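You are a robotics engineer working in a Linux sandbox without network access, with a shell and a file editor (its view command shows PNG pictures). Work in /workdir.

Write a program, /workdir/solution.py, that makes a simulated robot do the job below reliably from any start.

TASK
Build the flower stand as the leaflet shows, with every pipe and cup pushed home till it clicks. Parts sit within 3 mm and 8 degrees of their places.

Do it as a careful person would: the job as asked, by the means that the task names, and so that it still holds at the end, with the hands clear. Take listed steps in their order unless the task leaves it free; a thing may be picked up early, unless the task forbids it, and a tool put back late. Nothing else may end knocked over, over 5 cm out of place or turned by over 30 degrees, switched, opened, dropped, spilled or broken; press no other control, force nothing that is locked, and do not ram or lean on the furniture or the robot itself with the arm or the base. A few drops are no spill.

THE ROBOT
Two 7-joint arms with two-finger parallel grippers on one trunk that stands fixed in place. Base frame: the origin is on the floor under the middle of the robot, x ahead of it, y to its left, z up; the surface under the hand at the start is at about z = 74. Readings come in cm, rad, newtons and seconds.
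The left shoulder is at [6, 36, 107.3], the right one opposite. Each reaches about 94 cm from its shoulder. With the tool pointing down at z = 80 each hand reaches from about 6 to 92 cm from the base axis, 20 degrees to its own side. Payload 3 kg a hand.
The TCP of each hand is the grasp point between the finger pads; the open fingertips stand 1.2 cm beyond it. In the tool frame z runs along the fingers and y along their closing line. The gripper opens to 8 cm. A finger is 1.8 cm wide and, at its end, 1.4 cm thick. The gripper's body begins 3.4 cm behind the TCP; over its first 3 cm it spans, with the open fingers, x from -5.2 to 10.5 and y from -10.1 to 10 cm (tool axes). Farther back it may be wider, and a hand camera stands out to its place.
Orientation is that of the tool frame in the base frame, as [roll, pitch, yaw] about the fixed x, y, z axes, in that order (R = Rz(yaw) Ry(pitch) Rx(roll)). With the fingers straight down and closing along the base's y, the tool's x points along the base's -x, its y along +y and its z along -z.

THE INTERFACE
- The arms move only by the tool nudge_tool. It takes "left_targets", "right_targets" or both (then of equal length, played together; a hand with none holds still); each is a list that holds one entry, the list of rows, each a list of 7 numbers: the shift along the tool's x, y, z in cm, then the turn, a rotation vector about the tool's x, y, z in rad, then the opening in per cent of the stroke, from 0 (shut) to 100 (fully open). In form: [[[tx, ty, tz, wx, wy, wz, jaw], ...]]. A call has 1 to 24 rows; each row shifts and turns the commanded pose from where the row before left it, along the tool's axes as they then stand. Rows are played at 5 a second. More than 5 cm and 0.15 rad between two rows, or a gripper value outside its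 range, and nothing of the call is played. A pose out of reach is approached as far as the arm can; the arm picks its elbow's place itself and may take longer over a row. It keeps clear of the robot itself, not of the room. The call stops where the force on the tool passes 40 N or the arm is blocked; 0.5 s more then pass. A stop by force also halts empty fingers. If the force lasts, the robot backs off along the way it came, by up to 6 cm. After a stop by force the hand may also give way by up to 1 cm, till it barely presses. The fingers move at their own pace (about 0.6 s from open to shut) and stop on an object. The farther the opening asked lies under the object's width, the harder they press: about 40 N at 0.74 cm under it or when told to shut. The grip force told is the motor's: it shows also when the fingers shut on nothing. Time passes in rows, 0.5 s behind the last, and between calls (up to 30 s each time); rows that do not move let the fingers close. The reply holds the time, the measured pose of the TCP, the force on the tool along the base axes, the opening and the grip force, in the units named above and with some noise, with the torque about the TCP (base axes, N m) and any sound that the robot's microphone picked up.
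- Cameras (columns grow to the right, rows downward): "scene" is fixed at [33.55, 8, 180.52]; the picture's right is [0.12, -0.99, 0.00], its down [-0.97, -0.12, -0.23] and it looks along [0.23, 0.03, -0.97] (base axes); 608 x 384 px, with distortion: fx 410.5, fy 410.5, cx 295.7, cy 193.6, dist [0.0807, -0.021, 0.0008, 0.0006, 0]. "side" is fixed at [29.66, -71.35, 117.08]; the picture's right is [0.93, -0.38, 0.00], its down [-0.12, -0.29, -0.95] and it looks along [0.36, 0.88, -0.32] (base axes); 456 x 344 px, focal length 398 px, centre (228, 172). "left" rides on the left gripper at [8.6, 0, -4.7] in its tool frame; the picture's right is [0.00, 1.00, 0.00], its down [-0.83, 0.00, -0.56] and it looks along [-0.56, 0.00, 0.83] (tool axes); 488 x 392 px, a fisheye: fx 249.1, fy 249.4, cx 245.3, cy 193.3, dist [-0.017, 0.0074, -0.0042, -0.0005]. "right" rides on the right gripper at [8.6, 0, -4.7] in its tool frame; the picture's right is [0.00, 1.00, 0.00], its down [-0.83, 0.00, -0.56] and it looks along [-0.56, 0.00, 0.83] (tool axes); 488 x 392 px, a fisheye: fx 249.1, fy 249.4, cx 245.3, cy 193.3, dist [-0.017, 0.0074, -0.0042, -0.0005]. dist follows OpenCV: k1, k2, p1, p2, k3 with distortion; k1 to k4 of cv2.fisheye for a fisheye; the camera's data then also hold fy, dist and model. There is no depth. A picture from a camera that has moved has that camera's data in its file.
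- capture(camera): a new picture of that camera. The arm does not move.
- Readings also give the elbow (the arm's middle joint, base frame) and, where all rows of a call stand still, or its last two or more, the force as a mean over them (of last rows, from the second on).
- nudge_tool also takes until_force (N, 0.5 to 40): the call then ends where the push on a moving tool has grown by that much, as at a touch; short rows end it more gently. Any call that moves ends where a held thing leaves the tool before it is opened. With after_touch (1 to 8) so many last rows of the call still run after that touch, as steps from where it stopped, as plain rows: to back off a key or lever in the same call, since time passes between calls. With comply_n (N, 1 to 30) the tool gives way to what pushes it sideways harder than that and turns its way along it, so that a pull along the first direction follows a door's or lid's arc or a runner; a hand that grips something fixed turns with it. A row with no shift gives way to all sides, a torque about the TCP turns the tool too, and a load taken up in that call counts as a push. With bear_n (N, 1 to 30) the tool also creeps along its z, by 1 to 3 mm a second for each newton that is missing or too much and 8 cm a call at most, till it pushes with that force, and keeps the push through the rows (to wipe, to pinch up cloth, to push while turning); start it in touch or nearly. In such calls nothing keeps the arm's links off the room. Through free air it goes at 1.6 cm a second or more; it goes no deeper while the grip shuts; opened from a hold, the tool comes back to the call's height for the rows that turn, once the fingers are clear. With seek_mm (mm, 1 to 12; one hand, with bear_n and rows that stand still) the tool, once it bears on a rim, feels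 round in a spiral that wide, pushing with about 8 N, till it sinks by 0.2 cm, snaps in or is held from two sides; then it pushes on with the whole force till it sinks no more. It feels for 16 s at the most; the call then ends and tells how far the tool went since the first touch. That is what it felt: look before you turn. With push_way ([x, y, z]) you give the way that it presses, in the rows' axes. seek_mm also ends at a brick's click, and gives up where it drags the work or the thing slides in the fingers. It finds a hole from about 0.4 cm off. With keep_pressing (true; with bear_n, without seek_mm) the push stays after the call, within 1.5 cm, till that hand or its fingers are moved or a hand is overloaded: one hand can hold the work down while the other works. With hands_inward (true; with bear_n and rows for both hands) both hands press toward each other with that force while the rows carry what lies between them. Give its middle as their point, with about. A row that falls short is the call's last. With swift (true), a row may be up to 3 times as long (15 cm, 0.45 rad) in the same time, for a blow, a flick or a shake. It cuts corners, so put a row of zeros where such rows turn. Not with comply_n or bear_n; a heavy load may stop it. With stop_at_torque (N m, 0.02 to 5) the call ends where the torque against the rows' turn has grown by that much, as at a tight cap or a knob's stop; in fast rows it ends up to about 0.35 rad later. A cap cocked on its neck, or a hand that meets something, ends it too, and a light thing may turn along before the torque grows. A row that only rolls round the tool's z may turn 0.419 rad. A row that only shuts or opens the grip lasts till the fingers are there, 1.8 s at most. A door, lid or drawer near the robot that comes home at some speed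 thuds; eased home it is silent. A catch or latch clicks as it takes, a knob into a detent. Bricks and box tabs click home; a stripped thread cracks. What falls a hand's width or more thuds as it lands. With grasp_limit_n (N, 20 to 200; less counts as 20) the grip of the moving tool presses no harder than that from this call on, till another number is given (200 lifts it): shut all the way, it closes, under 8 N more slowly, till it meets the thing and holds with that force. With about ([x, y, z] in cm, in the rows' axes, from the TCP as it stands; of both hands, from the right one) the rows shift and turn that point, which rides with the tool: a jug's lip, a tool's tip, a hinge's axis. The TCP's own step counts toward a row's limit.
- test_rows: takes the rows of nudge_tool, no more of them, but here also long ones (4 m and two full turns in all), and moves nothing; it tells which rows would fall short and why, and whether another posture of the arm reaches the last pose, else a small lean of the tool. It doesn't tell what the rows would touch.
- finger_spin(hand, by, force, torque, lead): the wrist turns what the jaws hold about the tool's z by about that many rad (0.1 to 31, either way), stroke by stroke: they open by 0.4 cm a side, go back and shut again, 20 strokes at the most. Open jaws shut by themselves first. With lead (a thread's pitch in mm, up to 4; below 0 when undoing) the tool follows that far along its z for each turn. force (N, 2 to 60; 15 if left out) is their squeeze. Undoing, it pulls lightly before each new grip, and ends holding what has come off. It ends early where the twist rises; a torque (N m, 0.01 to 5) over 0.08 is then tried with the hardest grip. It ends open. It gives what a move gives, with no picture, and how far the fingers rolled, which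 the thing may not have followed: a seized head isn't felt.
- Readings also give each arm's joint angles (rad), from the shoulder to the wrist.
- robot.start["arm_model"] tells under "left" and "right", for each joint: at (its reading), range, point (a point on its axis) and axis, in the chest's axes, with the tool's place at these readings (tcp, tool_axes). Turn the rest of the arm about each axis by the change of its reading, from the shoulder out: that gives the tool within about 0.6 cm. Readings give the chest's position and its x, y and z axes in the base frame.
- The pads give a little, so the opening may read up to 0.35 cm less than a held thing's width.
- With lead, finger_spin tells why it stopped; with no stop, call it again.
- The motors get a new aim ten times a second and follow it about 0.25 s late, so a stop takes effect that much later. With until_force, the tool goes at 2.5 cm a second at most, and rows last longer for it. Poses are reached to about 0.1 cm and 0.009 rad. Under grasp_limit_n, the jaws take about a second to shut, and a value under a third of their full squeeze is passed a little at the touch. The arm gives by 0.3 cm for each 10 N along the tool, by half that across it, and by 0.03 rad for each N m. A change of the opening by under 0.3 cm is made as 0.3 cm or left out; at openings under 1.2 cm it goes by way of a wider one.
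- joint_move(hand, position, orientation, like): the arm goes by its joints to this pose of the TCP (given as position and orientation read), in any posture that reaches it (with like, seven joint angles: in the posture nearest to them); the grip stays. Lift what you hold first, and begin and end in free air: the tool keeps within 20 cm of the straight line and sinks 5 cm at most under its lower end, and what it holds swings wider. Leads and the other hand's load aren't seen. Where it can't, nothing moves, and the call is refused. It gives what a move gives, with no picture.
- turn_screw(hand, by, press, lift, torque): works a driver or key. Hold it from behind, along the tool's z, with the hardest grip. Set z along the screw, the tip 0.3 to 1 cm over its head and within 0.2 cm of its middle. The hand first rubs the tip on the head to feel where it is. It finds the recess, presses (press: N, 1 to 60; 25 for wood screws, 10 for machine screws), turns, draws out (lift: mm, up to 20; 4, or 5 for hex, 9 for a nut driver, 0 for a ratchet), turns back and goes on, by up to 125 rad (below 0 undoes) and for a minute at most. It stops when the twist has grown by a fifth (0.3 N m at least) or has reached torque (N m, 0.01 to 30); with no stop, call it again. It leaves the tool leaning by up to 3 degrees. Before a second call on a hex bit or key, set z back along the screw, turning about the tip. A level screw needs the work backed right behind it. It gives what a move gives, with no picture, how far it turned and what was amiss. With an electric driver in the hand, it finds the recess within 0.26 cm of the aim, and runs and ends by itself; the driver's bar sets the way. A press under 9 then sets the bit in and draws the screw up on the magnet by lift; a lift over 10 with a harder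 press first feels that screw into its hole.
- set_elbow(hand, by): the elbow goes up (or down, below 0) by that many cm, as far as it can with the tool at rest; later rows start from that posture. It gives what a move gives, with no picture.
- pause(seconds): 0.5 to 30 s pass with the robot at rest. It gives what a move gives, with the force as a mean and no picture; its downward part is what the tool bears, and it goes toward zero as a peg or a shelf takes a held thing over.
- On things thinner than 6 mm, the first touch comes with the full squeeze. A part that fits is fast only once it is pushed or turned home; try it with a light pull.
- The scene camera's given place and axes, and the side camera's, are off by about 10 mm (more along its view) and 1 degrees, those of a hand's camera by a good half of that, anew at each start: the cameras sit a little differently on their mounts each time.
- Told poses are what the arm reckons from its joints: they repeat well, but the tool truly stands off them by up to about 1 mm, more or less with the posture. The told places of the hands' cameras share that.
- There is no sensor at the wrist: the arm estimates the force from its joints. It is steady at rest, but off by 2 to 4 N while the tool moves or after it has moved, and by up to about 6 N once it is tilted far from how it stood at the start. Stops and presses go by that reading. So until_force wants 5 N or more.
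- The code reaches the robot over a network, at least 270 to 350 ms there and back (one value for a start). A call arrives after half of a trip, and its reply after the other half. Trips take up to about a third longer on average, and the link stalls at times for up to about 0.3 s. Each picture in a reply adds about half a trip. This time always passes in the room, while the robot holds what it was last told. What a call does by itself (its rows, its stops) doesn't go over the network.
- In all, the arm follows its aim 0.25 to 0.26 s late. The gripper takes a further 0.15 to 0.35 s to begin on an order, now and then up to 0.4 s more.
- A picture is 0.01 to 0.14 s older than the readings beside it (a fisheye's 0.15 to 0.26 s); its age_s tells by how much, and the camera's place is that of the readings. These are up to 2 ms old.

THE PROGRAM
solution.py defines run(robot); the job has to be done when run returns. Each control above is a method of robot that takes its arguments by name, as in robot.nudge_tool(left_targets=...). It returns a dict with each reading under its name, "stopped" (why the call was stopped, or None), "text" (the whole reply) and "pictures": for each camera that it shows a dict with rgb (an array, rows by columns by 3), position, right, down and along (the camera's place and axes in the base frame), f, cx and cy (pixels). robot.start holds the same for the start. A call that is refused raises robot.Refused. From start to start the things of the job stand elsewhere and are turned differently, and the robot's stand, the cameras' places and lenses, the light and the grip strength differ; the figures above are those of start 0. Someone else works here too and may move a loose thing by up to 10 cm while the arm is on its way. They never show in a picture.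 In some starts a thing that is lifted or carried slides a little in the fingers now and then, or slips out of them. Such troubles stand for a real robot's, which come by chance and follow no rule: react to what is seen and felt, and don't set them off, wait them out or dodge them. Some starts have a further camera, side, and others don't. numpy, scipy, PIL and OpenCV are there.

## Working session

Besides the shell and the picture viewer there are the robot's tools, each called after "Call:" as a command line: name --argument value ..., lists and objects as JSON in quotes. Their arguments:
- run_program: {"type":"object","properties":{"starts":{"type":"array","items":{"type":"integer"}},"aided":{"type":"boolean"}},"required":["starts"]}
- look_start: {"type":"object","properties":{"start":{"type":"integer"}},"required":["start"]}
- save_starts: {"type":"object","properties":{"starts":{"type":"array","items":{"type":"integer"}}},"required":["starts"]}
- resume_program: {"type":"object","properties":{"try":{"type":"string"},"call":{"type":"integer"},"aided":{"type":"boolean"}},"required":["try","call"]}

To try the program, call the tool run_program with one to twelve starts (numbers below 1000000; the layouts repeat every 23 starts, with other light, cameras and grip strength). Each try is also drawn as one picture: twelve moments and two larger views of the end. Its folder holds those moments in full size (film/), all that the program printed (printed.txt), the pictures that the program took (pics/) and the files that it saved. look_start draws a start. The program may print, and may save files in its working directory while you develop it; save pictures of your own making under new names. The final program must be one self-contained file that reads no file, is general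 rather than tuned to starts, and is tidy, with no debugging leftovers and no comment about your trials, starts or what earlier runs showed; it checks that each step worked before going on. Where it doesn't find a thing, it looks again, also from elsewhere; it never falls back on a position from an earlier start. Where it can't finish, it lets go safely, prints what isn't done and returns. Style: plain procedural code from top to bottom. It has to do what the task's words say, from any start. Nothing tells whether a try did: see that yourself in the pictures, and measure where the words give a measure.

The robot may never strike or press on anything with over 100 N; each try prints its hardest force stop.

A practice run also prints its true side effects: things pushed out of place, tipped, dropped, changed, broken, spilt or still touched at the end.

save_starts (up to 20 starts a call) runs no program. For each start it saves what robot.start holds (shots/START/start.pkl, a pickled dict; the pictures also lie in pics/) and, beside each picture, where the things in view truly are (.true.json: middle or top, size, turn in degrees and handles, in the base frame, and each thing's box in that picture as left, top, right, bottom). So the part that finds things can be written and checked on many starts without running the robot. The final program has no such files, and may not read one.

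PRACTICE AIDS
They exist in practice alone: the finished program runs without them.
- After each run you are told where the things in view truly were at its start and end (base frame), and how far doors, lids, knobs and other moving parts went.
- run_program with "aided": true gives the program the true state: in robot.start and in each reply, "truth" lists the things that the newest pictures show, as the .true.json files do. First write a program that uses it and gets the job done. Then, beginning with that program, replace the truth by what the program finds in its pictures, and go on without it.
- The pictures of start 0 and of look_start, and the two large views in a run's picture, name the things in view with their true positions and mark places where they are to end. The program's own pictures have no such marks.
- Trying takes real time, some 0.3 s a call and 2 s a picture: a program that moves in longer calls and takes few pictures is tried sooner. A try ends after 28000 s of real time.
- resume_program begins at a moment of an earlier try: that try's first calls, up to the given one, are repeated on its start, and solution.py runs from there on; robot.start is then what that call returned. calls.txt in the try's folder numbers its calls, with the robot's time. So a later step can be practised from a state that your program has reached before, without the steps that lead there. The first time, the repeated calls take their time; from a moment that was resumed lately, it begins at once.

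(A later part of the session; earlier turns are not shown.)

```bash
cd /workdir/dev; cat t_geo.py t_fit.py base0.py exp_common.py exp2_common.py mont.py; cat ../tmp/tr.py; cat ../solution.py | tail -80
```

```text
import sys,pickle
exec(open('/workdir/dev/p1_geom.py').read())
def view_of(pic,hand):
    T=frame(Rotation.from_matrix(np.column_stack([pic['right'],pic['down'],pic['along']])).as_matrix(),pic['position'])
    return dict(hand=hand,told=T,lens=pic,img=pic['rgb'].astype(np.float32))
def project(view,P):
    q=carry(inverse(view['T']),P); l=view['lens']
    r=np.hypot(q[...,0],q[...,1])+1e-9; t=np.arctan2(r,q[...,2]); t2=t*t; k=l['dist']
    s=t*(1+t2*(k[0]+t2*(k[1]+t2*(k[2]+t2*k[3]))))/r
    return np.stack([l['cx']+l['f']*s*q[...,0],l['cy']+l['fy']*s*q[...,1]],-1)
def virtual(view,target,up,size,px):
    """pinhole picture towards target; size cm across at the target"""
    c=view['T'][:3,3]; a=unit(target-c); r=unit(np.cross(a,up)); d=np.cross(a,r)
    g=(np.arange(px)-(px-1)/2)*size/px
    P=target+g[None,:,None]*r+g[:,None,None]*d
    uv=project(view,P).astype(np.float32)
    im=cv2.remap(view['img'],uv[...,0],uv[...,1],cv2.INTER_CUBIC)
    def to(Q):
        Q=np.asarray(Q)-c; Q=Q/(Q@a)[:,None]*np.linalg.norm(target-c)
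        return np.stack([Q@r,Q@d],-1)*px/size+(px-1)/2
    return np.clip(im,0,255).astype(np.uint8),to
if __name__=='__main__':
    log=pickle.load(open('/workdir/runs/005_start0/log.pkl','rb'))
    L=[l for l in log if l[0]=='hand']; out=[]
    for l in (L[0],L[1],L[4]):
        v=view_of(l[3]['pictures']['left'],'left'); v['T']=v['told']
        p=np.array(l[2]['right_position'])
        im,to=virtual(v,p+[0,0,8],Z,28,560); im=cv2.convertScaleAbs(im,alpha=1.6)
        for z in range(-2,22,2):
            for x in range(-12,13,2):
                u=to([p+[x,0,z]])[0]; cv2.circle(im,tuple(np.round(u).astype(int)),2 if x==0 or z==0 else 1,(255,0,0),-1)
        out.append(im)
    cv2.imwrite('/workdir/tmp/hand2.png',np.hstack(out)[...,::-1])
import sys,pickle
exec(open('/workdir/dev/t_geo.py').read().split("if __name__")[0])
exec(open('/workdir/dev/p2_shapes.py').read())
def inside(pieces,P,slack=0.03):
    hit=np.zeros(P.shape[:-1],bool)
    for pc in pieces:
        q=carry(inverse(pc['T']),P); h=q[...,2]; r=np.hypot(q[...,0],q[...,1])+slack
        odd=np.zeros_like(hit)
        for (h0,r0),(h1,r1) in zip(pc['profile'][:-1],pc['profile'][1:]):
            if h0!=h1:
                rr=r0+(h-h0)*(r1-r0)/(h1-h0)
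                odd^=((h>min(h0,h1)+slack)&(h<=max(h0,h1)-slack))&((r if h1>h0 else r-2*slack)<rr)
        hit|=odd
    return hit
def outline(pieces,eye,step=0.25):
    P=[];D=[];I=[]
    for k,pc in enumerate(pieces):
        c=carry(inverse(pc['T']),eye); pr=pc['profile']; d=np.diff(pr,axis=0); n=unit(np.column_stack([-d[:,1],d[:,0]]))
        rho,az=math.hypot(c[0],c[1]),math.atan2(c[1],c[0]); pts=[];tan=[];nor=[]
        for i in range(len(d)):
            if n[i,1]>0.2:
                co=(n[i,1]*pr[i,1]-n[i,0]*(c[2]-pr[i,0]))/(n[i,1]*rho+1e-9)
                if abs(co)<1:
                    m=max(1,round(np.linalg.norm(d[i])/step)); hr=pr[i]+(np.arange(m)[:,None]+.5)/m*d[i]
                    for s in(1,-1):
                        f=az+s*math.acos(co); e=np.array([math.cos(f),math.sin(f),0])
                        pts.append(hr[:,:1]*Z+hr[:,1:]*e); nor.append(np.tile(n[i,0]*Z+n[i,1]*e,(m,1))); I+=[(k,'L',i)]*m
            if i and pr[i,1]>0.1:
                m=max(8,round(2*math.pi*pr[i,1]/step)); f=np.arange(m)*2*math.pi/m; e=np.column_stack([np.cos(f),np.sin(f),0*f])
                p=pr[i,0]*Z+pr[i,1]*e; v=unit(c-p); a=n[i-1,0]*Z+n[i-1,1]*e; b=n[i,0]*Z+n[i,1]*e
                fa,fb=(a*v).sum(1)>0,(b*v).sum(1)>0
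                convex=d[i-1,0]*d[i,1]-d[i-1,1]*d[i,0]<0
                ok=((fa!=fb)&convex)|(fa&fb&(pr[i,0]==pr[:,0].max())&(n[i,1]<-.5))
                N=unit(np.cross(np.cross(Z,e),v)); N*=np.sign((N*(a+b)).sum(1))[:,None]
                pts.append(p[ok]); nor.append(N[ok]); I+=[(k,'C',i)]*ok.sum()
        P.append(carry(pc['T'],np.vstack(pts))); D.append(np.vstack(nor)@pc['T'][:3,:3].T)
    P,D=np.vstack(P),np.vstack(D)
    ray=(P+0.04*D*0)[:,None]+unit(eye-P)[:,None]*np.r_[0.12,np.arange(0.3,4,0.25),np.arange(4,13,0.6)][:,None]
    ok=~inside(pieces,ray).any(1)
    return P[ok],D[ok],[i for i,o in zip(I,ok) if o]
def edges(view,P,N,reach):
    px=np.linalg.norm(P-view['T'][:3,3],axis=1)/view['lens']['f']
    s=np.arange(-reach-1,reach+1.01,0.5)
    uv=project(view,P[:,None]+N[:,None]*(px[:,None]*s)[...,None]).astype(np.float32)
    prof=cv2.remap(view['img'],uv[...,0],uv[...,1],cv2.INTER_CUBIC)
    g=np.linalg.norm(prof[:,2:]-prof[:,:-2],axis=2); s=s[1:-1]
    j=np.argmax((g*np.exp(-.5*(s/reach)**2))[:,1:-1]*((g[:,1:-1]>=g[:,2:])&(g[:,1:-1]>=g[:,:-2])),1)+1; i=np.arange(len(P))
    a,b,c=g[i,j-1],g[i,j],g[i,j+1]
    off=s[j]+0.25*(a-c)/np.minimum(a-2*b+c,-1e-6)
    ok=(b>=a)&(b>=c)&(uv[:,0,1]<290)&(uv[:,0,1]>3)&(np.hypot(uv[:,0,0]-244,uv[:,0,1]-196)<235)
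    return np.clip(off,-reach,reach)*px,px,b*ok
def fit(objs,views,mount,reaches,report=False):
    names=list(objs); hands=list(mount); n=6*(len(names)+len(hands))
    for reach in reaches:
        H=np.eye(n)*np.tile([1,1,1,30,30,30],n//6); g=np.zeros(n); stat={}
        for v in views:
            v['T']=v['told']@mount[v['hand']]; eye=v['T'][:3,3]
            for k,nm in enumerate(names):
                T=objs[nm]
                if np.linalg.norm(T[:3,3]-eye)>32 or angle(T[:3,3]-eye,v['T'][:3,2])>45: continue
                P,N,I=outline(SHAPES[nm.rstrip('0123')],carry(inverse(T),eye)); P=carry(T,P); N=N@T[:3,:3].T
                d,px,st=edges(v,P,N,reach)
                w=(st/(st+8))**2/(px*0.5)**2/(1+(d/px/(reach*.35))**2)
                Rc=v['T'][:3,:3]
                J=np.hstack([N,np.cross(P-T[:3,3],N),-N@Rc,-np.cross(P-eye,N)@Rc])
                idx=np.r_[6*k:6*k+6,6*(len(names)+hands.index(v['hand']))+np.arange(6)]
                H[np.ix_(idx,idx)]+=J.T@(J*w[:,None]); g[idx]+=J.T@(w*d)
                for i,dd,ss in zip(I,d,st):
                    if ss>6: stat.setdefault((nm.rstrip('0123'),)+i,[]).append(dd)
        x=np.linalg.solve(H,g).reshape(-1,6)
        for k,nm in enumerate(names):
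            T=objs[nm]; objs[nm]=frame(twist(x[k])[:3,:3]@T[:3,:3],T[:3,3]+x[k,:3])
        for k,h in enumerate(hands): mount[h]=mount[h]@twist(x[len(names)+k])
    if report:
        last=None
        for k in sorted(stat):
            if len(stat[k])>12:
                if k[0]!=last: print('\n',k[0],end=': '); last=k[0]
                print('%d%s%d %.2f(%d)'%(*k[1:],np.median(stat[k]),len(stat[k])),end='; ')
        print()
def lying(c,az,tilt,half):
    a=turn(Z,az)@turn(Y,tilt)@Z; return frame(turn(Z,az)@turn(Y,tilt),np.array(c)-a*half)
def show(objs,views,items,fn,px=400,cols=4):
    out=[]
    for nm,vi,size in items:
        v=views[vi]; T=objs[nm]; P,N,I=outline(SHAPES[nm.rstrip('0123')],carry(inverse(T),v['T'][:3,3]),0.3); P=carry(T,P)
        im,to=virtual(v,(P.max(0)+P.min(0))/2,v['T'][:3,1],size,px); im=cv2.convertScaleAbs(im,alpha=1.3)
        for u in to(P): cv2.circle(im,tuple(np.round(u*8).astype(int)),8,(255,0,0),-1,cv2.LINE_AA,3)
        out.append(im)
    while len(out)%cols: out.append(out[0]*0)
    cv2.imwrite(fn,np.vstack([np.hstack(out[i:i+cols]) for i in range(0,len(out),cols)])[...,::-1])
if __name__=='__main__':
    log=pickle.load(open('/workdir/runs/004_start0/log.pkl','rb'))
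    views=[view_of(l[3]['pictures'][l[1]],l[1]) for l in log][3:]
    objs={'hub':frame(turn(Z,-105),[65.7,13.4,76.6]),'upright':lying([67.7,4.2,76.1],139,87,4.65),'long riser':lying([57.4,5.4,76.1],-112,87,4.9),
      'short riser':lying([50.1,-4,75.9],143,85,3.3),'narrow cup':lying([67.6,-4,76.4],84,72,2.6),'wide cup':frame(np.eye(3),[55,18.6,74.9]),'ring':frame(np.eye(3),[79.3,11.6,74.9]),
      'fork':frame(turn(Z,-168),[81.9,-17.9,74.9])}
    for i in range(4): objs['leg%d'%i]=lying([54+6.2*i,36.6,76.6],90,90,5.9)
    mount={'left':np.eye(4),'right':np.eye(4)}
    fit(objs,views,mount,[10,10,8,6,5,4,3,3,2,2,2],True)
    for h in mount: print(h,mount[h][:3,3].round(2),np.degrees(rotvec(mount[h][:3,:3])).round(2))
    for n,T in objs.items(): print(n,T[:3,3].round(2),T[:3,2].round(3))
    pickle.dump((objs,mount),open('/workdir/tmp/fit0.pkl','wb'))
    show(objs,views,[('leg1',1,14),('hub',5,10),('upright',6,11),('narrow cup',8,7),('fork',11,15),('fork',9,15),('wide cup',17,8),('ring',5,8)],'/workdir/tmp/fit.png')
import math, pickle, time
import numpy as np
from scipy.spatial.transform import Rotation as Rot
CAM_T=np.array([8.6,0,-4.7]); 
def pose(r,h):
    T=np.eye(4); T[:3,:3]=Rot.from_euler('xyz',r[h+'_orientation']).as_matrix(); T[:3,3]=r[h+'_position']; return T
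def mk(p,R):
    T=np.eye(4); T[:3,:3]=R; T[:3,3]=p; return T
def down(yaw,pitch=0.0):
    return Rot.from_euler('z',yaw,degrees=True).as_matrix()@np.diag([-1.,1,-1])@Rot.from_euler('y',pitch,degrees=True).as_matrix()
class S: pass
def rows_to(A,B,jaw,step=4.0,turn=0.13):
    d=np.linalg.norm(B[:3,3]-A[:3,3]); w=Rot.from_matrix(A[:3,:3].T@B[:3,:3]).as_rotvec()
    n=max(1,math.ceil(d/step),math.ceil(np.linalg.norm(w)/turn))
    rows=[]
    for i in range(n):
        R=A[:3,:3]@Rot.from_rotvec(w*i/n).as_matrix()
        rows.append([*map(float,R.T@(B[:3,3]-A[:3,3])/n),*map(float,w/n),float(jaw)])
    return rows
def go(robot,h,B,jaw=100,step=4.0,turn=0.13,**kw):
    rows=rows_to(pose(S.r,h),B,jaw,step,turn)
    for i in range(0,len(rows),24):
        S.r=robot.nudge_tool(**{h+'_targets':[rows[i:i+24]]},**kw)
        if S.r['stopped']: print('stopped',S.r['stopped']); break
    return S.r
def err(h,B):
    A=pose(S.r,h); return np.round(A[:3,3]-B[:3,3],2), np.round(np.degrees(Rot.from_matrix(A[:3,:3]@B[:3,:3].T).as_rotvec()),2)
def view_pose(target,dist,yaw,pitch):
    R=down(yaw,pitch); al=R@np.array([-0.56,0,0.83])
    return mk(np.array(target)-al*dist-R@CAM_T,R)
import math, pickle, time
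import numpy as np
from scipy.spatial.transform import Rotation as Rot
CAM_T=np.array([8.6,0,-4.7]); 
def pose(r,h):
    T=np.eye(4); T[:3,:3]=Rot.from_euler('xyz',r[h+'_orientation']).as_matrix(); T[:3,3]=r[h+'_position']; return T
def mk(p,R):
    T=np.eye(4); T[:3,:3]=R; T[:3,3]=p; return T
def down(yaw,pitch=0.0):
    return Rot.from_euler('z',yaw,degrees=True).as_matrix()@np.diag([-1.,1,-1])@Rot.from_euler('y',pitch,degrees=True).as_matrix()
class S: pass
def rows_to(A,B,jaw,step=4.0,turn=0.13):
    d=np.linalg.norm(B[:3,3]-A[:3,3]); w=Rot.from_matrix(A[:3,:3].T@B[:3,:3]).as_rotvec()
    n=max(1,math.ceil(d/step),math.ceil(np.linalg.norm(w)/turn))
    rows=[]
    for i in range(n):
        R=A[:3,:3]@Rot.from_rotvec(w*i/n).as_matrix()
        rows.append([*map(float,R.T@(B[:3,3]-A[:3,3])/n),*map(float,w/n),float(jaw)])
    return rows
def go(robot,h,B,jaw=100,step=4.0,turn=0.13,**kw):
    rows=rows_to(pose(S.r,h),B,jaw,step,turn)
    for i in range(0,len(rows),24):
        S.r=robot.nudge_tool(**{h+'_targets':[rows[i:i+24]]},**kw)
        if S.r['stopped']: print('stopped',S.r['stopped']); break
    return S.r
def err(h,B):
    A=pose(S.r,h); return np.round(A[:3,3]-B[:3,3],2), np.round(np.degrees(Rot.from_matrix(A[:3,:3]@B[:3,:3].T).as_rotvec()),2)
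def view_pose(target,dist,yaw,pitch):
    R=down(yaw,pitch); al=R@np.array([-0.56,0,0.83])
    return mk(np.array(target)-al*dist-R@CAM_T,R)
LOG=[]
def shot(robot,h,tag):
    r=robot.capture(camera=h); LOG.append((tag,h,S.r,r)); return r
def tr(robot,name,h=None):
    r=robot.capture(camera=h) if h else S.r
    return [(t['centre'],t.get('yaw'),t.get('tilt')) for t in r['truth'] if name in t['name']]
def extra(r):
    return [l for l in r['text'].split('\n') if not l.startswith(('time','left_','right_','chest')) and 'allow a turn' not in l]
S.jaw={'left':100,'right':100}
def mv(robot,h,B,**kw):
    r=go(robot,h,B,S.jaw[h],**kw)
    if extra(r): print('   ',extra(r))
    return r
def jm(robot,h,B,like=None):
    kw={'like':like} if like else {}
    t=S.r['time']
    S.r=robot.joint_move(hand=h,position=list(map(float,B[:3,3])),orientation=list(map(float,Rot.from_matrix(B[:3,:3]).as_euler('xyz'))),**kw)
    print('jm',h,round(S.r['time']-t,1),S.r[h+'_joint angles'],extra(S.r))
def jaw(robot,h,j,**kw):
    S.jaw[h]=j; S.r=robot.nudge_tool(**{h+'_targets':[[[0,0,0,0,0,0,j]]*2]},**kw); print('jaw',h,j,S.r[h+'_gripper_width'],S.r[h+'_grip_force'],S.r[h+'_ft_force'],extra(S.r))
def rel(robot,h,d,n=1,**kw):
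    A=pose(S.r,h); v=A[:3,:3].T@np.array(d,float)/n
    S.r=robot.nudge_tool(**{h+'_targets':[[[*map(float,v),0,0,0,S.jaw[h]]]*n]},**kw); r=S.r
    print(' rel',h,np.round(d,2),r[h+'_position'],'F',r[h+'_ft_force'],'M',r[h+'_ft_torque'],r[h+'_gripper_width'],r['stopped'] or '',extra(r) or '')
    return r
def sh(B,d):
    B=B.copy(); B[:3,3]+=d; return B
def Rz(a): return Rot.from_euler('z',a,degrees=True).as_matrix()
import math

import cv2
import numpy as np
from scipy.spatial.transform import Rotation

X, Y, Z = np.eye(3)


def unit(v):
    return v / np.maximum(np.linalg.norm(v, axis=-1, keepdims=True), 1e-12)


def frame(R=np.eye(3), p=(0, 0, 0)):
    T = np.eye(4)
    T[:3, :3], T[:3, 3] = R, p
    return T


def turn(axis, degrees):
    return Rotation.from_rotvec(np.asarray(axis, float) * math.radians(degrees)).as_matrix()


def rotvec(R):
    return Rotation.from_matrix(R).as_rotvec()


def twist(v):
    return frame(Rotation.from_rotvec(v[3:]).as_matrix(), v[:3])


def inverse(T):
    return frame(T[:3, :3].T, -T[:3, :3].T @ T[:3, 3])


def carry(T, points):
    return np.asarray(points, float) @ T[:3, :3].T + T[:3, 3]


def shifted(T, by):
    return frame(T[:3, :3], T[:3, 3] + by)


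def align(a, b):
    """The smallest rotation that takes direction a to direction b."""
    axis = np.cross(a, b)
    return Rotation.from_rotvec(unit(axis) * math.atan2(np.linalg.norm(axis), np.dot(a, b))).as_matrix()


def angle(a, b):
    return math.degrees(math.atan2(np.linalg.norm(np.cross(a, b)), np.dot(a, b)))


# ---------------------------------------------------------------- arm kinematics

ARMS = {}


def read_arms(start):
    chest = frame(np.array(start["chest axes"]).T, start["chest position"])
    for hand, model in start["arm_model"].items():
        axes = unit(np.array(model["axis"]) @ chest[:3, :3].T)
        tool = Rotation.from_matrix(chest[:3, :3] @ np.array(model["tool_axes"]).T).as_matrix()
        ARMS[hand] = dict(at=np.array(model["at"]), range=np.array(model["range"]), axes=axes,
                          cross=np.array([np.cross(np.eye(3), a) for a in axes]),
                          points=carry(chest, model["point"]), tool=frame(tool, carry(chest, model["tcp"])))


def forward(hand, q):
    """For rows of joint angles: the tool's poses, a point on each joint's axis, and the axes."""
    arm = ARMS[hand]
    R, t = np.tile(np.eye(3), (len(q), 1, 1)), np.zeros((len(q), 3))
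    points, axes = [], []
    for i, K in enumerate(arm["cross"]):
        points.append(R @ arm["points"][i] + t)
        axes.append(R @ arm["axes"][i])
        d = (q[:, i] - arm["at"][i])[:, None, None]
        R = R @ (np.eye(3) + np.sin(d) * K + (1 - np.cos(d)) * (K @ K))
        t = points[-1] - R @ arm["points"][i]
    T = np.tile(np.eye(4), (len(q), 1, 1))
    T[:, :3, :3], T[:, :3, 3] = R, t
    return T @ arm["tool"], np.stack(points, 1), np.stack(axes, 1)


def joint_room(hand, q):
    low, high = ARMS[hand]["range"].T
    return np.minimum(q - low, high - q).min(-1)


def solve_joints(hand, goals, seed=None):
    """Joint angles for many tool poses, and which of the poses they reach. With a seed the posture stays near it."""
    arm = ARMS[hand]
    low, high = arm["range"].T
    if seed is None:
        q = np.tile([0, 0.6, 0, 1.5, 0, 0.9, 0], (len(goals), 1)).astype(float)
        out = goals[:, :3, 3] - 15 * goals[:, :3, 2] - arm["points"][0]
        q[:, 0] = np.arctan2(out[:, 1], out[:, 0]) * arm["axes"][0, 2]
        T, _, axes = forward(hand, q)
        rest = Rotation.from_matrix(T[:, :3, :3].transpose(0, 2, 1) @ goals[:, :3, :3]).as_quat()
        q[:, 6] = 2 * np.arctan2(rest[:, 2], rest[:, 3]) * np.sign((axes[:, 6] * T[:, :3, 2]).sum(1))
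    else:
        q = np.array(np.broadcast_to(seed, (len(goals), 7)), float)
    rounds = 30 if seed is None else 12
    for n in range(rounds + 1):
        if seed is None and n < 15:
            middle = (low[6] + high[6]) / 2
            q[:, 6] = (q[:, 6] - middle + math.pi) % (2 * math.pi) - math.pi + middle
        T, points, axes = forward(hand, q)
        miss = np.hstack([goals[:, :3, 3] - T[:, :3, 3],
                          20 * Rotation.from_matrix(goals[:, :3, :3] @ T[:, :3, :3].transpose(0, 2, 1), ).as_rotvec()])
        if n == rounds:
            return q, (np.linalg.norm(miss, axis=1) < 0.1) & (joint_room(hand, q) > 0.03)
        J = np.concatenate([np.cross(axes, T[:, None, :3, 3] - points), 20 * axes], 2).transpose(0, 2, 1)
        wish = np.maximum(low + 0.45 - q, 0) - np.maximum(q - high + 0.45, 0)
        if seed is None:
            wish -= q * [0, 0, 0.25, 0, 0.1, 0, 0]
        wish *= 0.6 * (n < rounds - 4)
        miss -= (J @ wish[:, :, None])[:, :, 0]
        step = wish + (J.transpose(0, 2, 1) @ np.linalg.solve(J @ J.transpose(0, 2, 1) + 0.5 * np.eye(6), miss[:, :, None]))[:, :, 0]
        q += step / np.maximum(1, np.abs(step).max(1, keepdims=True) / 0.4)
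        q[:, :6] = np.clip(q[:, :6], low[:6], high[:6])
        q[:, 3] = np.maximum(q[:, 3], 0.52)
import math, pickle, time
import numpy as np
from scipy.spatial.transform import Rotation as Rot
CAM_T=np.array([8.6,0,-4.7]); 
def pose(r,h):
    T=np.eye(4); T[:3,:3]=Rot.from_euler('xyz',r[h+'_orientation']).as_matrix(); T[:3,3]=r[h+'_position']; return T
def mk(p,R):
    T=np.eye(4); T[:3,:3]=R; T[:3,3]=p; return T
def down(yaw,pitch=0.0):
    return Rot.from_euler('z',yaw,degrees=True).as_matrix()@np.diag([-1.,1,-1])@Rot.from_euler('y',pitch,degrees=True).as_matrix()
class S: pass
def rows_to(A,B,jaw,step=4.0,turn=0.13):
    d=np.linalg.norm(B[:3,3]-A[:3,3]); w=Rot.from_matrix(A[:3,:3].T@B[:3,:3]).as_rotvec()
    n=max(1,math.ceil(d/step),math.ceil(np.linalg.norm(w)/turn))
    rows=[]
    for i in range(n):
        R=A[:3,:3]@Rot.from_rotvec(w*i/n).as_matrix()
        rows.append([*map(float,R.T@(B[:3,3]-A[:3,3])/n),*map(float,w/n),float(jaw)])
    return rows
def go(robot,h,B,jaw=100,step=4.0,turn=0.13,**kw):
    rows=rows_to(pose(S.r,h),B,jaw,step,turn)
    for i in range(0,len(rows),24):
        S.r=robot.nudge_tool(**{h+'_targets':[rows[i:i+24]]},**kw)
        if S.r['stopped']: print('stopped',S.r['stopped']); break
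    return S.r
def err(h,B):
    A=pose(S.r,h); return np.round(A[:3,3]-B[:3,3],2), np.round(np.degrees(Rot.from_matrix(A[:3,:3]@B[:3,:3].T).as_rotvec()),2)
def view_pose(target,dist,yaw,pitch):
    R=down(yaw,pitch); al=R@np.array([-0.56,0,0.83])
    return mk(np.array(target)-al*dist-R@CAM_T,R)
LOG=[]
def shot(robot,h,tag):
    r=robot.capture(camera=h); LOG.append((tag,h,S.r,r)); return r
def tr(robot,name,h=None):
    r=robot.capture(camera=h) if h else S.r
    return [(t['centre'],t.get('yaw'),t.get('tilt')) for t in r['truth'] if name in t['name']]
def extra(r):
    return [l for l in r['text'].split('\n') if not l.startswith(('time','left_','right_','chest')) and 'allow a turn' not in l]
S.jaw={'left':100,'right':100}
def mv(robot,h,B,**kw):
    r=go(robot,h,B,S.jaw[h],**kw)
    if extra(r): print('   ',extra(r))
    return r
def jm(robot,h,B,like=None):
    kw={'like':like} if like else {}
    t=S.r['time']
    S.r=robot.joint_move(hand=h,position=list(map(float,B[:3,3])),orientation=list(map(float,Rot.from_matrix(B[:3,:3]).as_euler('xyz'))),**kw)
    print('jm',h,round(S.r['time']-t,1),S.r[h+'_joint angles'],extra(S.r))
def jaw(robot,h,j,**kw):
    S.jaw[h]=j; S.r=robot.nudge_tool(**{h+'_targets':[[[0,0,0,0,0,0,j]]*2]},**kw); print('jaw',h,j,S.r[h+'_gripper_width'],S.r[h+'_grip_force'],S.r[h+'_ft_force'],extra(S.r))
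def rel(robot,h,d,n=1,**kw):
    A=pose(S.r,h); v=A[:3,:3].T@np.array(d,float)/n
    S.r=robot.nudge_tool(**{h+'_targets':[[[*map(float,v),0,0,0,S.jaw[h]]]*n]},**kw); r=S.r
    print(' rel',h,np.round(d,2),r[h+'_position'],'F',r[h+'_ft_force'],'M',r[h+'_ft_torque'],r[h+'_gripper_width'],r['stopped'] or '',extra(r) or '')
    return r
def sh(B,d):
    B=B.copy(); B[:3,3]+=d; return B
def Rz(a): return Rot.from_euler('z',a,degrees=True).as_matrix()
def jq(robot,h,B):
    q,ok=solve_joints(h,B[None]); print('ik',ok,q.round(2)); jm(robot,h,B,[float(a) for a in q[0]])
def T_(r,*names):
    out=[t for t in r['truth'] if any(n in t['name'] for n in names) and not (t['name']=='stand leg' and abs(t['centre'][1]-36.6)<.05 and t['centre'][2]<77)]
    print('TRUE',[(t['name'][:9],t['centre'],t['yaw'],t['tilt']) for t in out],S.r['time']); return out
def ramp(robot,h,d,n,lim=33):
    for i in range(n):
        A=pose(S.r,h); v=A[:3,:3].T@np.array(d,float)
        S.r=r=robot.nudge_tool(**{h+'_targets':[[[*map(float,v),0,0,0,S.jaw[h]]]]}); u=np.array(d)/np.linalg.norm(d)
        print('(%.2f %.0f)'%(np.dot(r[h+'_position'],u),-np.dot(r[h+'_ft_force'],u)),extra(r) or '',end=' ')
        if np.linalg.norm(r[h+'_ft_force'])>lim or r['stopped'] or 'click' in r['text']: break
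    print(r[h+'_ft_force'])
def which(robot):
    x=robot.start['left_position'][0]; print(x)
    return x
import sys,glob,cv2,numpy as np
# usage: mont.py out cols scale run idx...   (idx = position in the sorted list of the run's own pictures)
out,cols,scale,run=sys.argv[1],int(sys.argv[2]),float(sys.argv[3]),sys.argv[4]
L=[f for f in sorted(glob.glob(run+'/pics/*.png'),key=lambda f:int(f.split('/')[-1].split('_')[0])) if '/000_' not in f]
idx=[int(a) for a in sys.argv[5:]] or range(len(L)); W=[]
for i in idx:
    im=cv2.resize(cv2.imread(L[i]),(int(488*scale),int(392*scale)),interpolation=cv2.INTER_CUBIC if scale>1 else cv2.INTER_AREA)
    cv2.putText(im,'%d %s'%(i,L[i].split('/')[-1][:-4]),(3,14),0,.45,(0,255,255),1); W.append(im)
while len(W)%cols: W.append(W[0]*0)
cv2.imwrite(out,np.vstack([np.hstack(W[i:i+cols]) for i in range(0,len(W),cols)])); print(len(L))
import json,glob,sys,pickle
def truth(s):
    T={}
    for f in sorted(glob.glob(f'/workdir/shots/{s}/pics/*.true.json')):
        for t in json.load(open(f))['things']:
            T[(t['name'],tuple(t['centre']))]=t
    return list(T.values())
if __name__=='__main__':
    from collections import defaultdict
    D=defaultdict(list)
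    for s in range(25):
        for t in truth(s): D[t['name']].append((s,t))
    for n,L in D.items():
        print(n)
        seen=set()
        for s,t in L:
            if n=='stand leg' and s in seen: continue
            seen.add(s)
            print('  ',s,t['centre'],t['size'],t['yaw'],t['tilt'],t['foot_top_z'],{k:v for k,v in t.items() if k not in('name','centre','size','yaw','tilt','foot_top_z','box')} or '')
def err(h,B):
    A=pose(S.r,h); return np.round(A[:3,3]-B[:3,3],2), np.round(np.degrees(Rot.from_matrix(A[:3,:3]@B[:3,:3].T).as_rotvec()),2)
def view_pose(target,dist,yaw,pitch):
    R=down(yaw,pitch); al=R@np.array([-0.56,0,0.83])
    return mk(np.array(target)-al*dist-R@CAM_T,R)
LOG=[]
def shot(robot,h,tag):
    r=robot.capture(camera=h); LOG.append((tag,h,S.r,r)); return r
def tr(robot,name,h=None):
    r=robot.capture(camera=h) if h else S.r
    return [(t['centre'],t.get('yaw'),t.get('tilt')) for t in r['truth'] if name in t['name']]
def extra(r):
    return [l for l in r['text'].split('\n') if not l.startswith(('time','left_','right_','chest')) and 'allow a turn' not in l]
S.jaw={'left':100,'right':100}
def mv(robot,h,B,**kw):
    r=go(robot,h,B,S.jaw[h],**kw)
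    if extra(r): print('   ',extra(r))
    return r
def jm(robot,h,B,like=None):
    kw={'like':like} if like else {}
    t=S.r['time']
    S.r=robot.joint_move(hand=h,position=list(map(float,B[:3,3])),orientation=list(map(float,Rot.from_matrix(B[:3,:3]).as_euler('xyz'))),**kw)
    print('jm',h,round(S.r['time']-t,1),S.r[h+'_joint angles'],extra(S.r))
def jaw(robot,h,j,**kw):
    S.jaw[h]=j; S.r=robot.nudge_tool(**{h+'_targets':[[[0,0,0,0,0,0,j]]*2]},**kw); print('jaw',h,j,S.r[h+'_gripper_width'],S.r[h+'_grip_force'],S.r[h+'_ft_force'],extra(S.r))
def rel(robot,h,d,n=1,**kw):
    A=pose(S.r,h); v=A[:3,:3].T@np.array(d,float)/n
    S.r=robot.nudge_tool(**{h+'_targets':[[[*map(float,v),0,0,0,S.jaw[h]]]*n]},**kw); r=S.r
    print(' rel',h,np.round(d,2),r[h+'_position'],'F',r[h+'_ft_force'],'M',r[h+'_ft_torque'],r[h+'_gripper_width'],r['stopped'] or '',extra(r) or '')
    return r
def sh(B,d):
    B=B.copy(); B[:3,3]+=d; return B
def Rz(a): return Rot.from_euler('z',a,degrees=True).as_matrix()
def jq(robot,h,B):
    q,ok=solve_joints(h,B[None]); print('ik',ok,q.round(2)); jm(robot,h,B,[float(a) for a in q[0]])
def T_(r,*names):
    out=[t for t in r['truth'] if any(n in t['name'] for n in names) and not (t['name']=='stand leg' and abs(t['centre'][1]-36.6)<.05 and t['centre'][2]<77)]
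    print('TRUE',[(t['name'][:9],t['centre'],t['yaw'],t['tilt']) for t in out],S.r['time']); return out
def ramp(robot,h,d,n,lim=33):
    for i in range(n):
        A=pose(S.r,h); v=A[:3,:3].T@np.array(d,float)
        S.r=r=robot.nudge_tool(**{h+'_targets':[[[*map(float,v),0,0,0,S.jaw[h]]]]}); u=np.array(d)/np.linalg.norm(d)
        print('(%.2f %.0f)'%(np.dot(r[h+'_position'],u),-np.dot(r[h+'_ft_force'],u)),extra(r) or '',end=' ')
        if np.linalg.norm(r[h+'_ft_force'])>lim or r['stopped'] or 'click' in r['text']: break
    print(r[h+'_ft_force'])
def which(robot):
    x=robot.start['left_position'][0]; print(x)
    return x
def run(robot):
    S.r=robot.start; read_arms(robot.start)
    LOG.append(('start','left',{k:v for k,v in S.r.items() if k!='pictures'},{'pictures':{'left':S.r['pictures']['left']}}))
    LOG.append(('start','right',{k:v for k,v in S.r.items() if k!='pictures'},{'pictures':{'right':S.r['pictures']['right']}}))
    B=[t for t in S.r['truth'] if 'drilled' in t['name']][0]['centre']; cx,cy=B[0],B[1]+27
    def station(h,y):
        sy=36 if h=='left' else -36
        G=[]
        for back in np.arange(0,30,2.):
            yaw=0.7*np.degrees(np.arctan2(y-sy,cx-6))
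            G.append(view_pose([cx+2,y,75],33+back*.2,yaw,14-back))
        q,ok=solve_joints(h,np.array(G)); return G[int(np.argmax(ok&(q[:,3]>.8)))]
    for yr,yl in ((-42,-2),(-24,15),(-6,32)):
        R={h:(pose(S.r,h),station(h,cy+y)) for h,y in (('left',yl),('right',yr))}
        n=max(len(rows_to(*R[h],100,4.5)) for h in R); rows={}
        for h,(A,B) in R.items():
            w=Rot.from_matrix(A[:3,:3].T@B[:3,:3]).as_rotvec()
            rows[h+'_targets']=[[[*map(float,(A[:3,:3]@Rot.from_rotvec(w*i/n).as_matrix()).T@(B[:3,3]-A[:3,3])/n),*map(float,w/n),100] for i in range(n)]]
        S.r=robot.nudge_tool(**rows)
        if extra(S.r): print(extra(S.r))
        shot(robot,'left','survey'); shot(robot,'right','survey')
    pickle.dump(LOG,open('log.pkl','wb'))
    if robot.start['left_position'][0]==48.47:
        def attempt(h,B):
            try: jm(robot,h,B); print(S.r['stopped'])
            except robot.Refused as e: print('refused',B[:3,3],e)
        attempt('left',mk([60,42,100],down(0)))
        attempt('right',mk([60,-38,73.5],down(0)))
        attempt('right',mk([76,-30,80],down(0)))
        attempt('right',mk([76,-6,80],down(0)))
        attempt('right',mk([60,-30,100],down(0)))
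        attempt('left',mk([55,18.6,78],down(0)))
```

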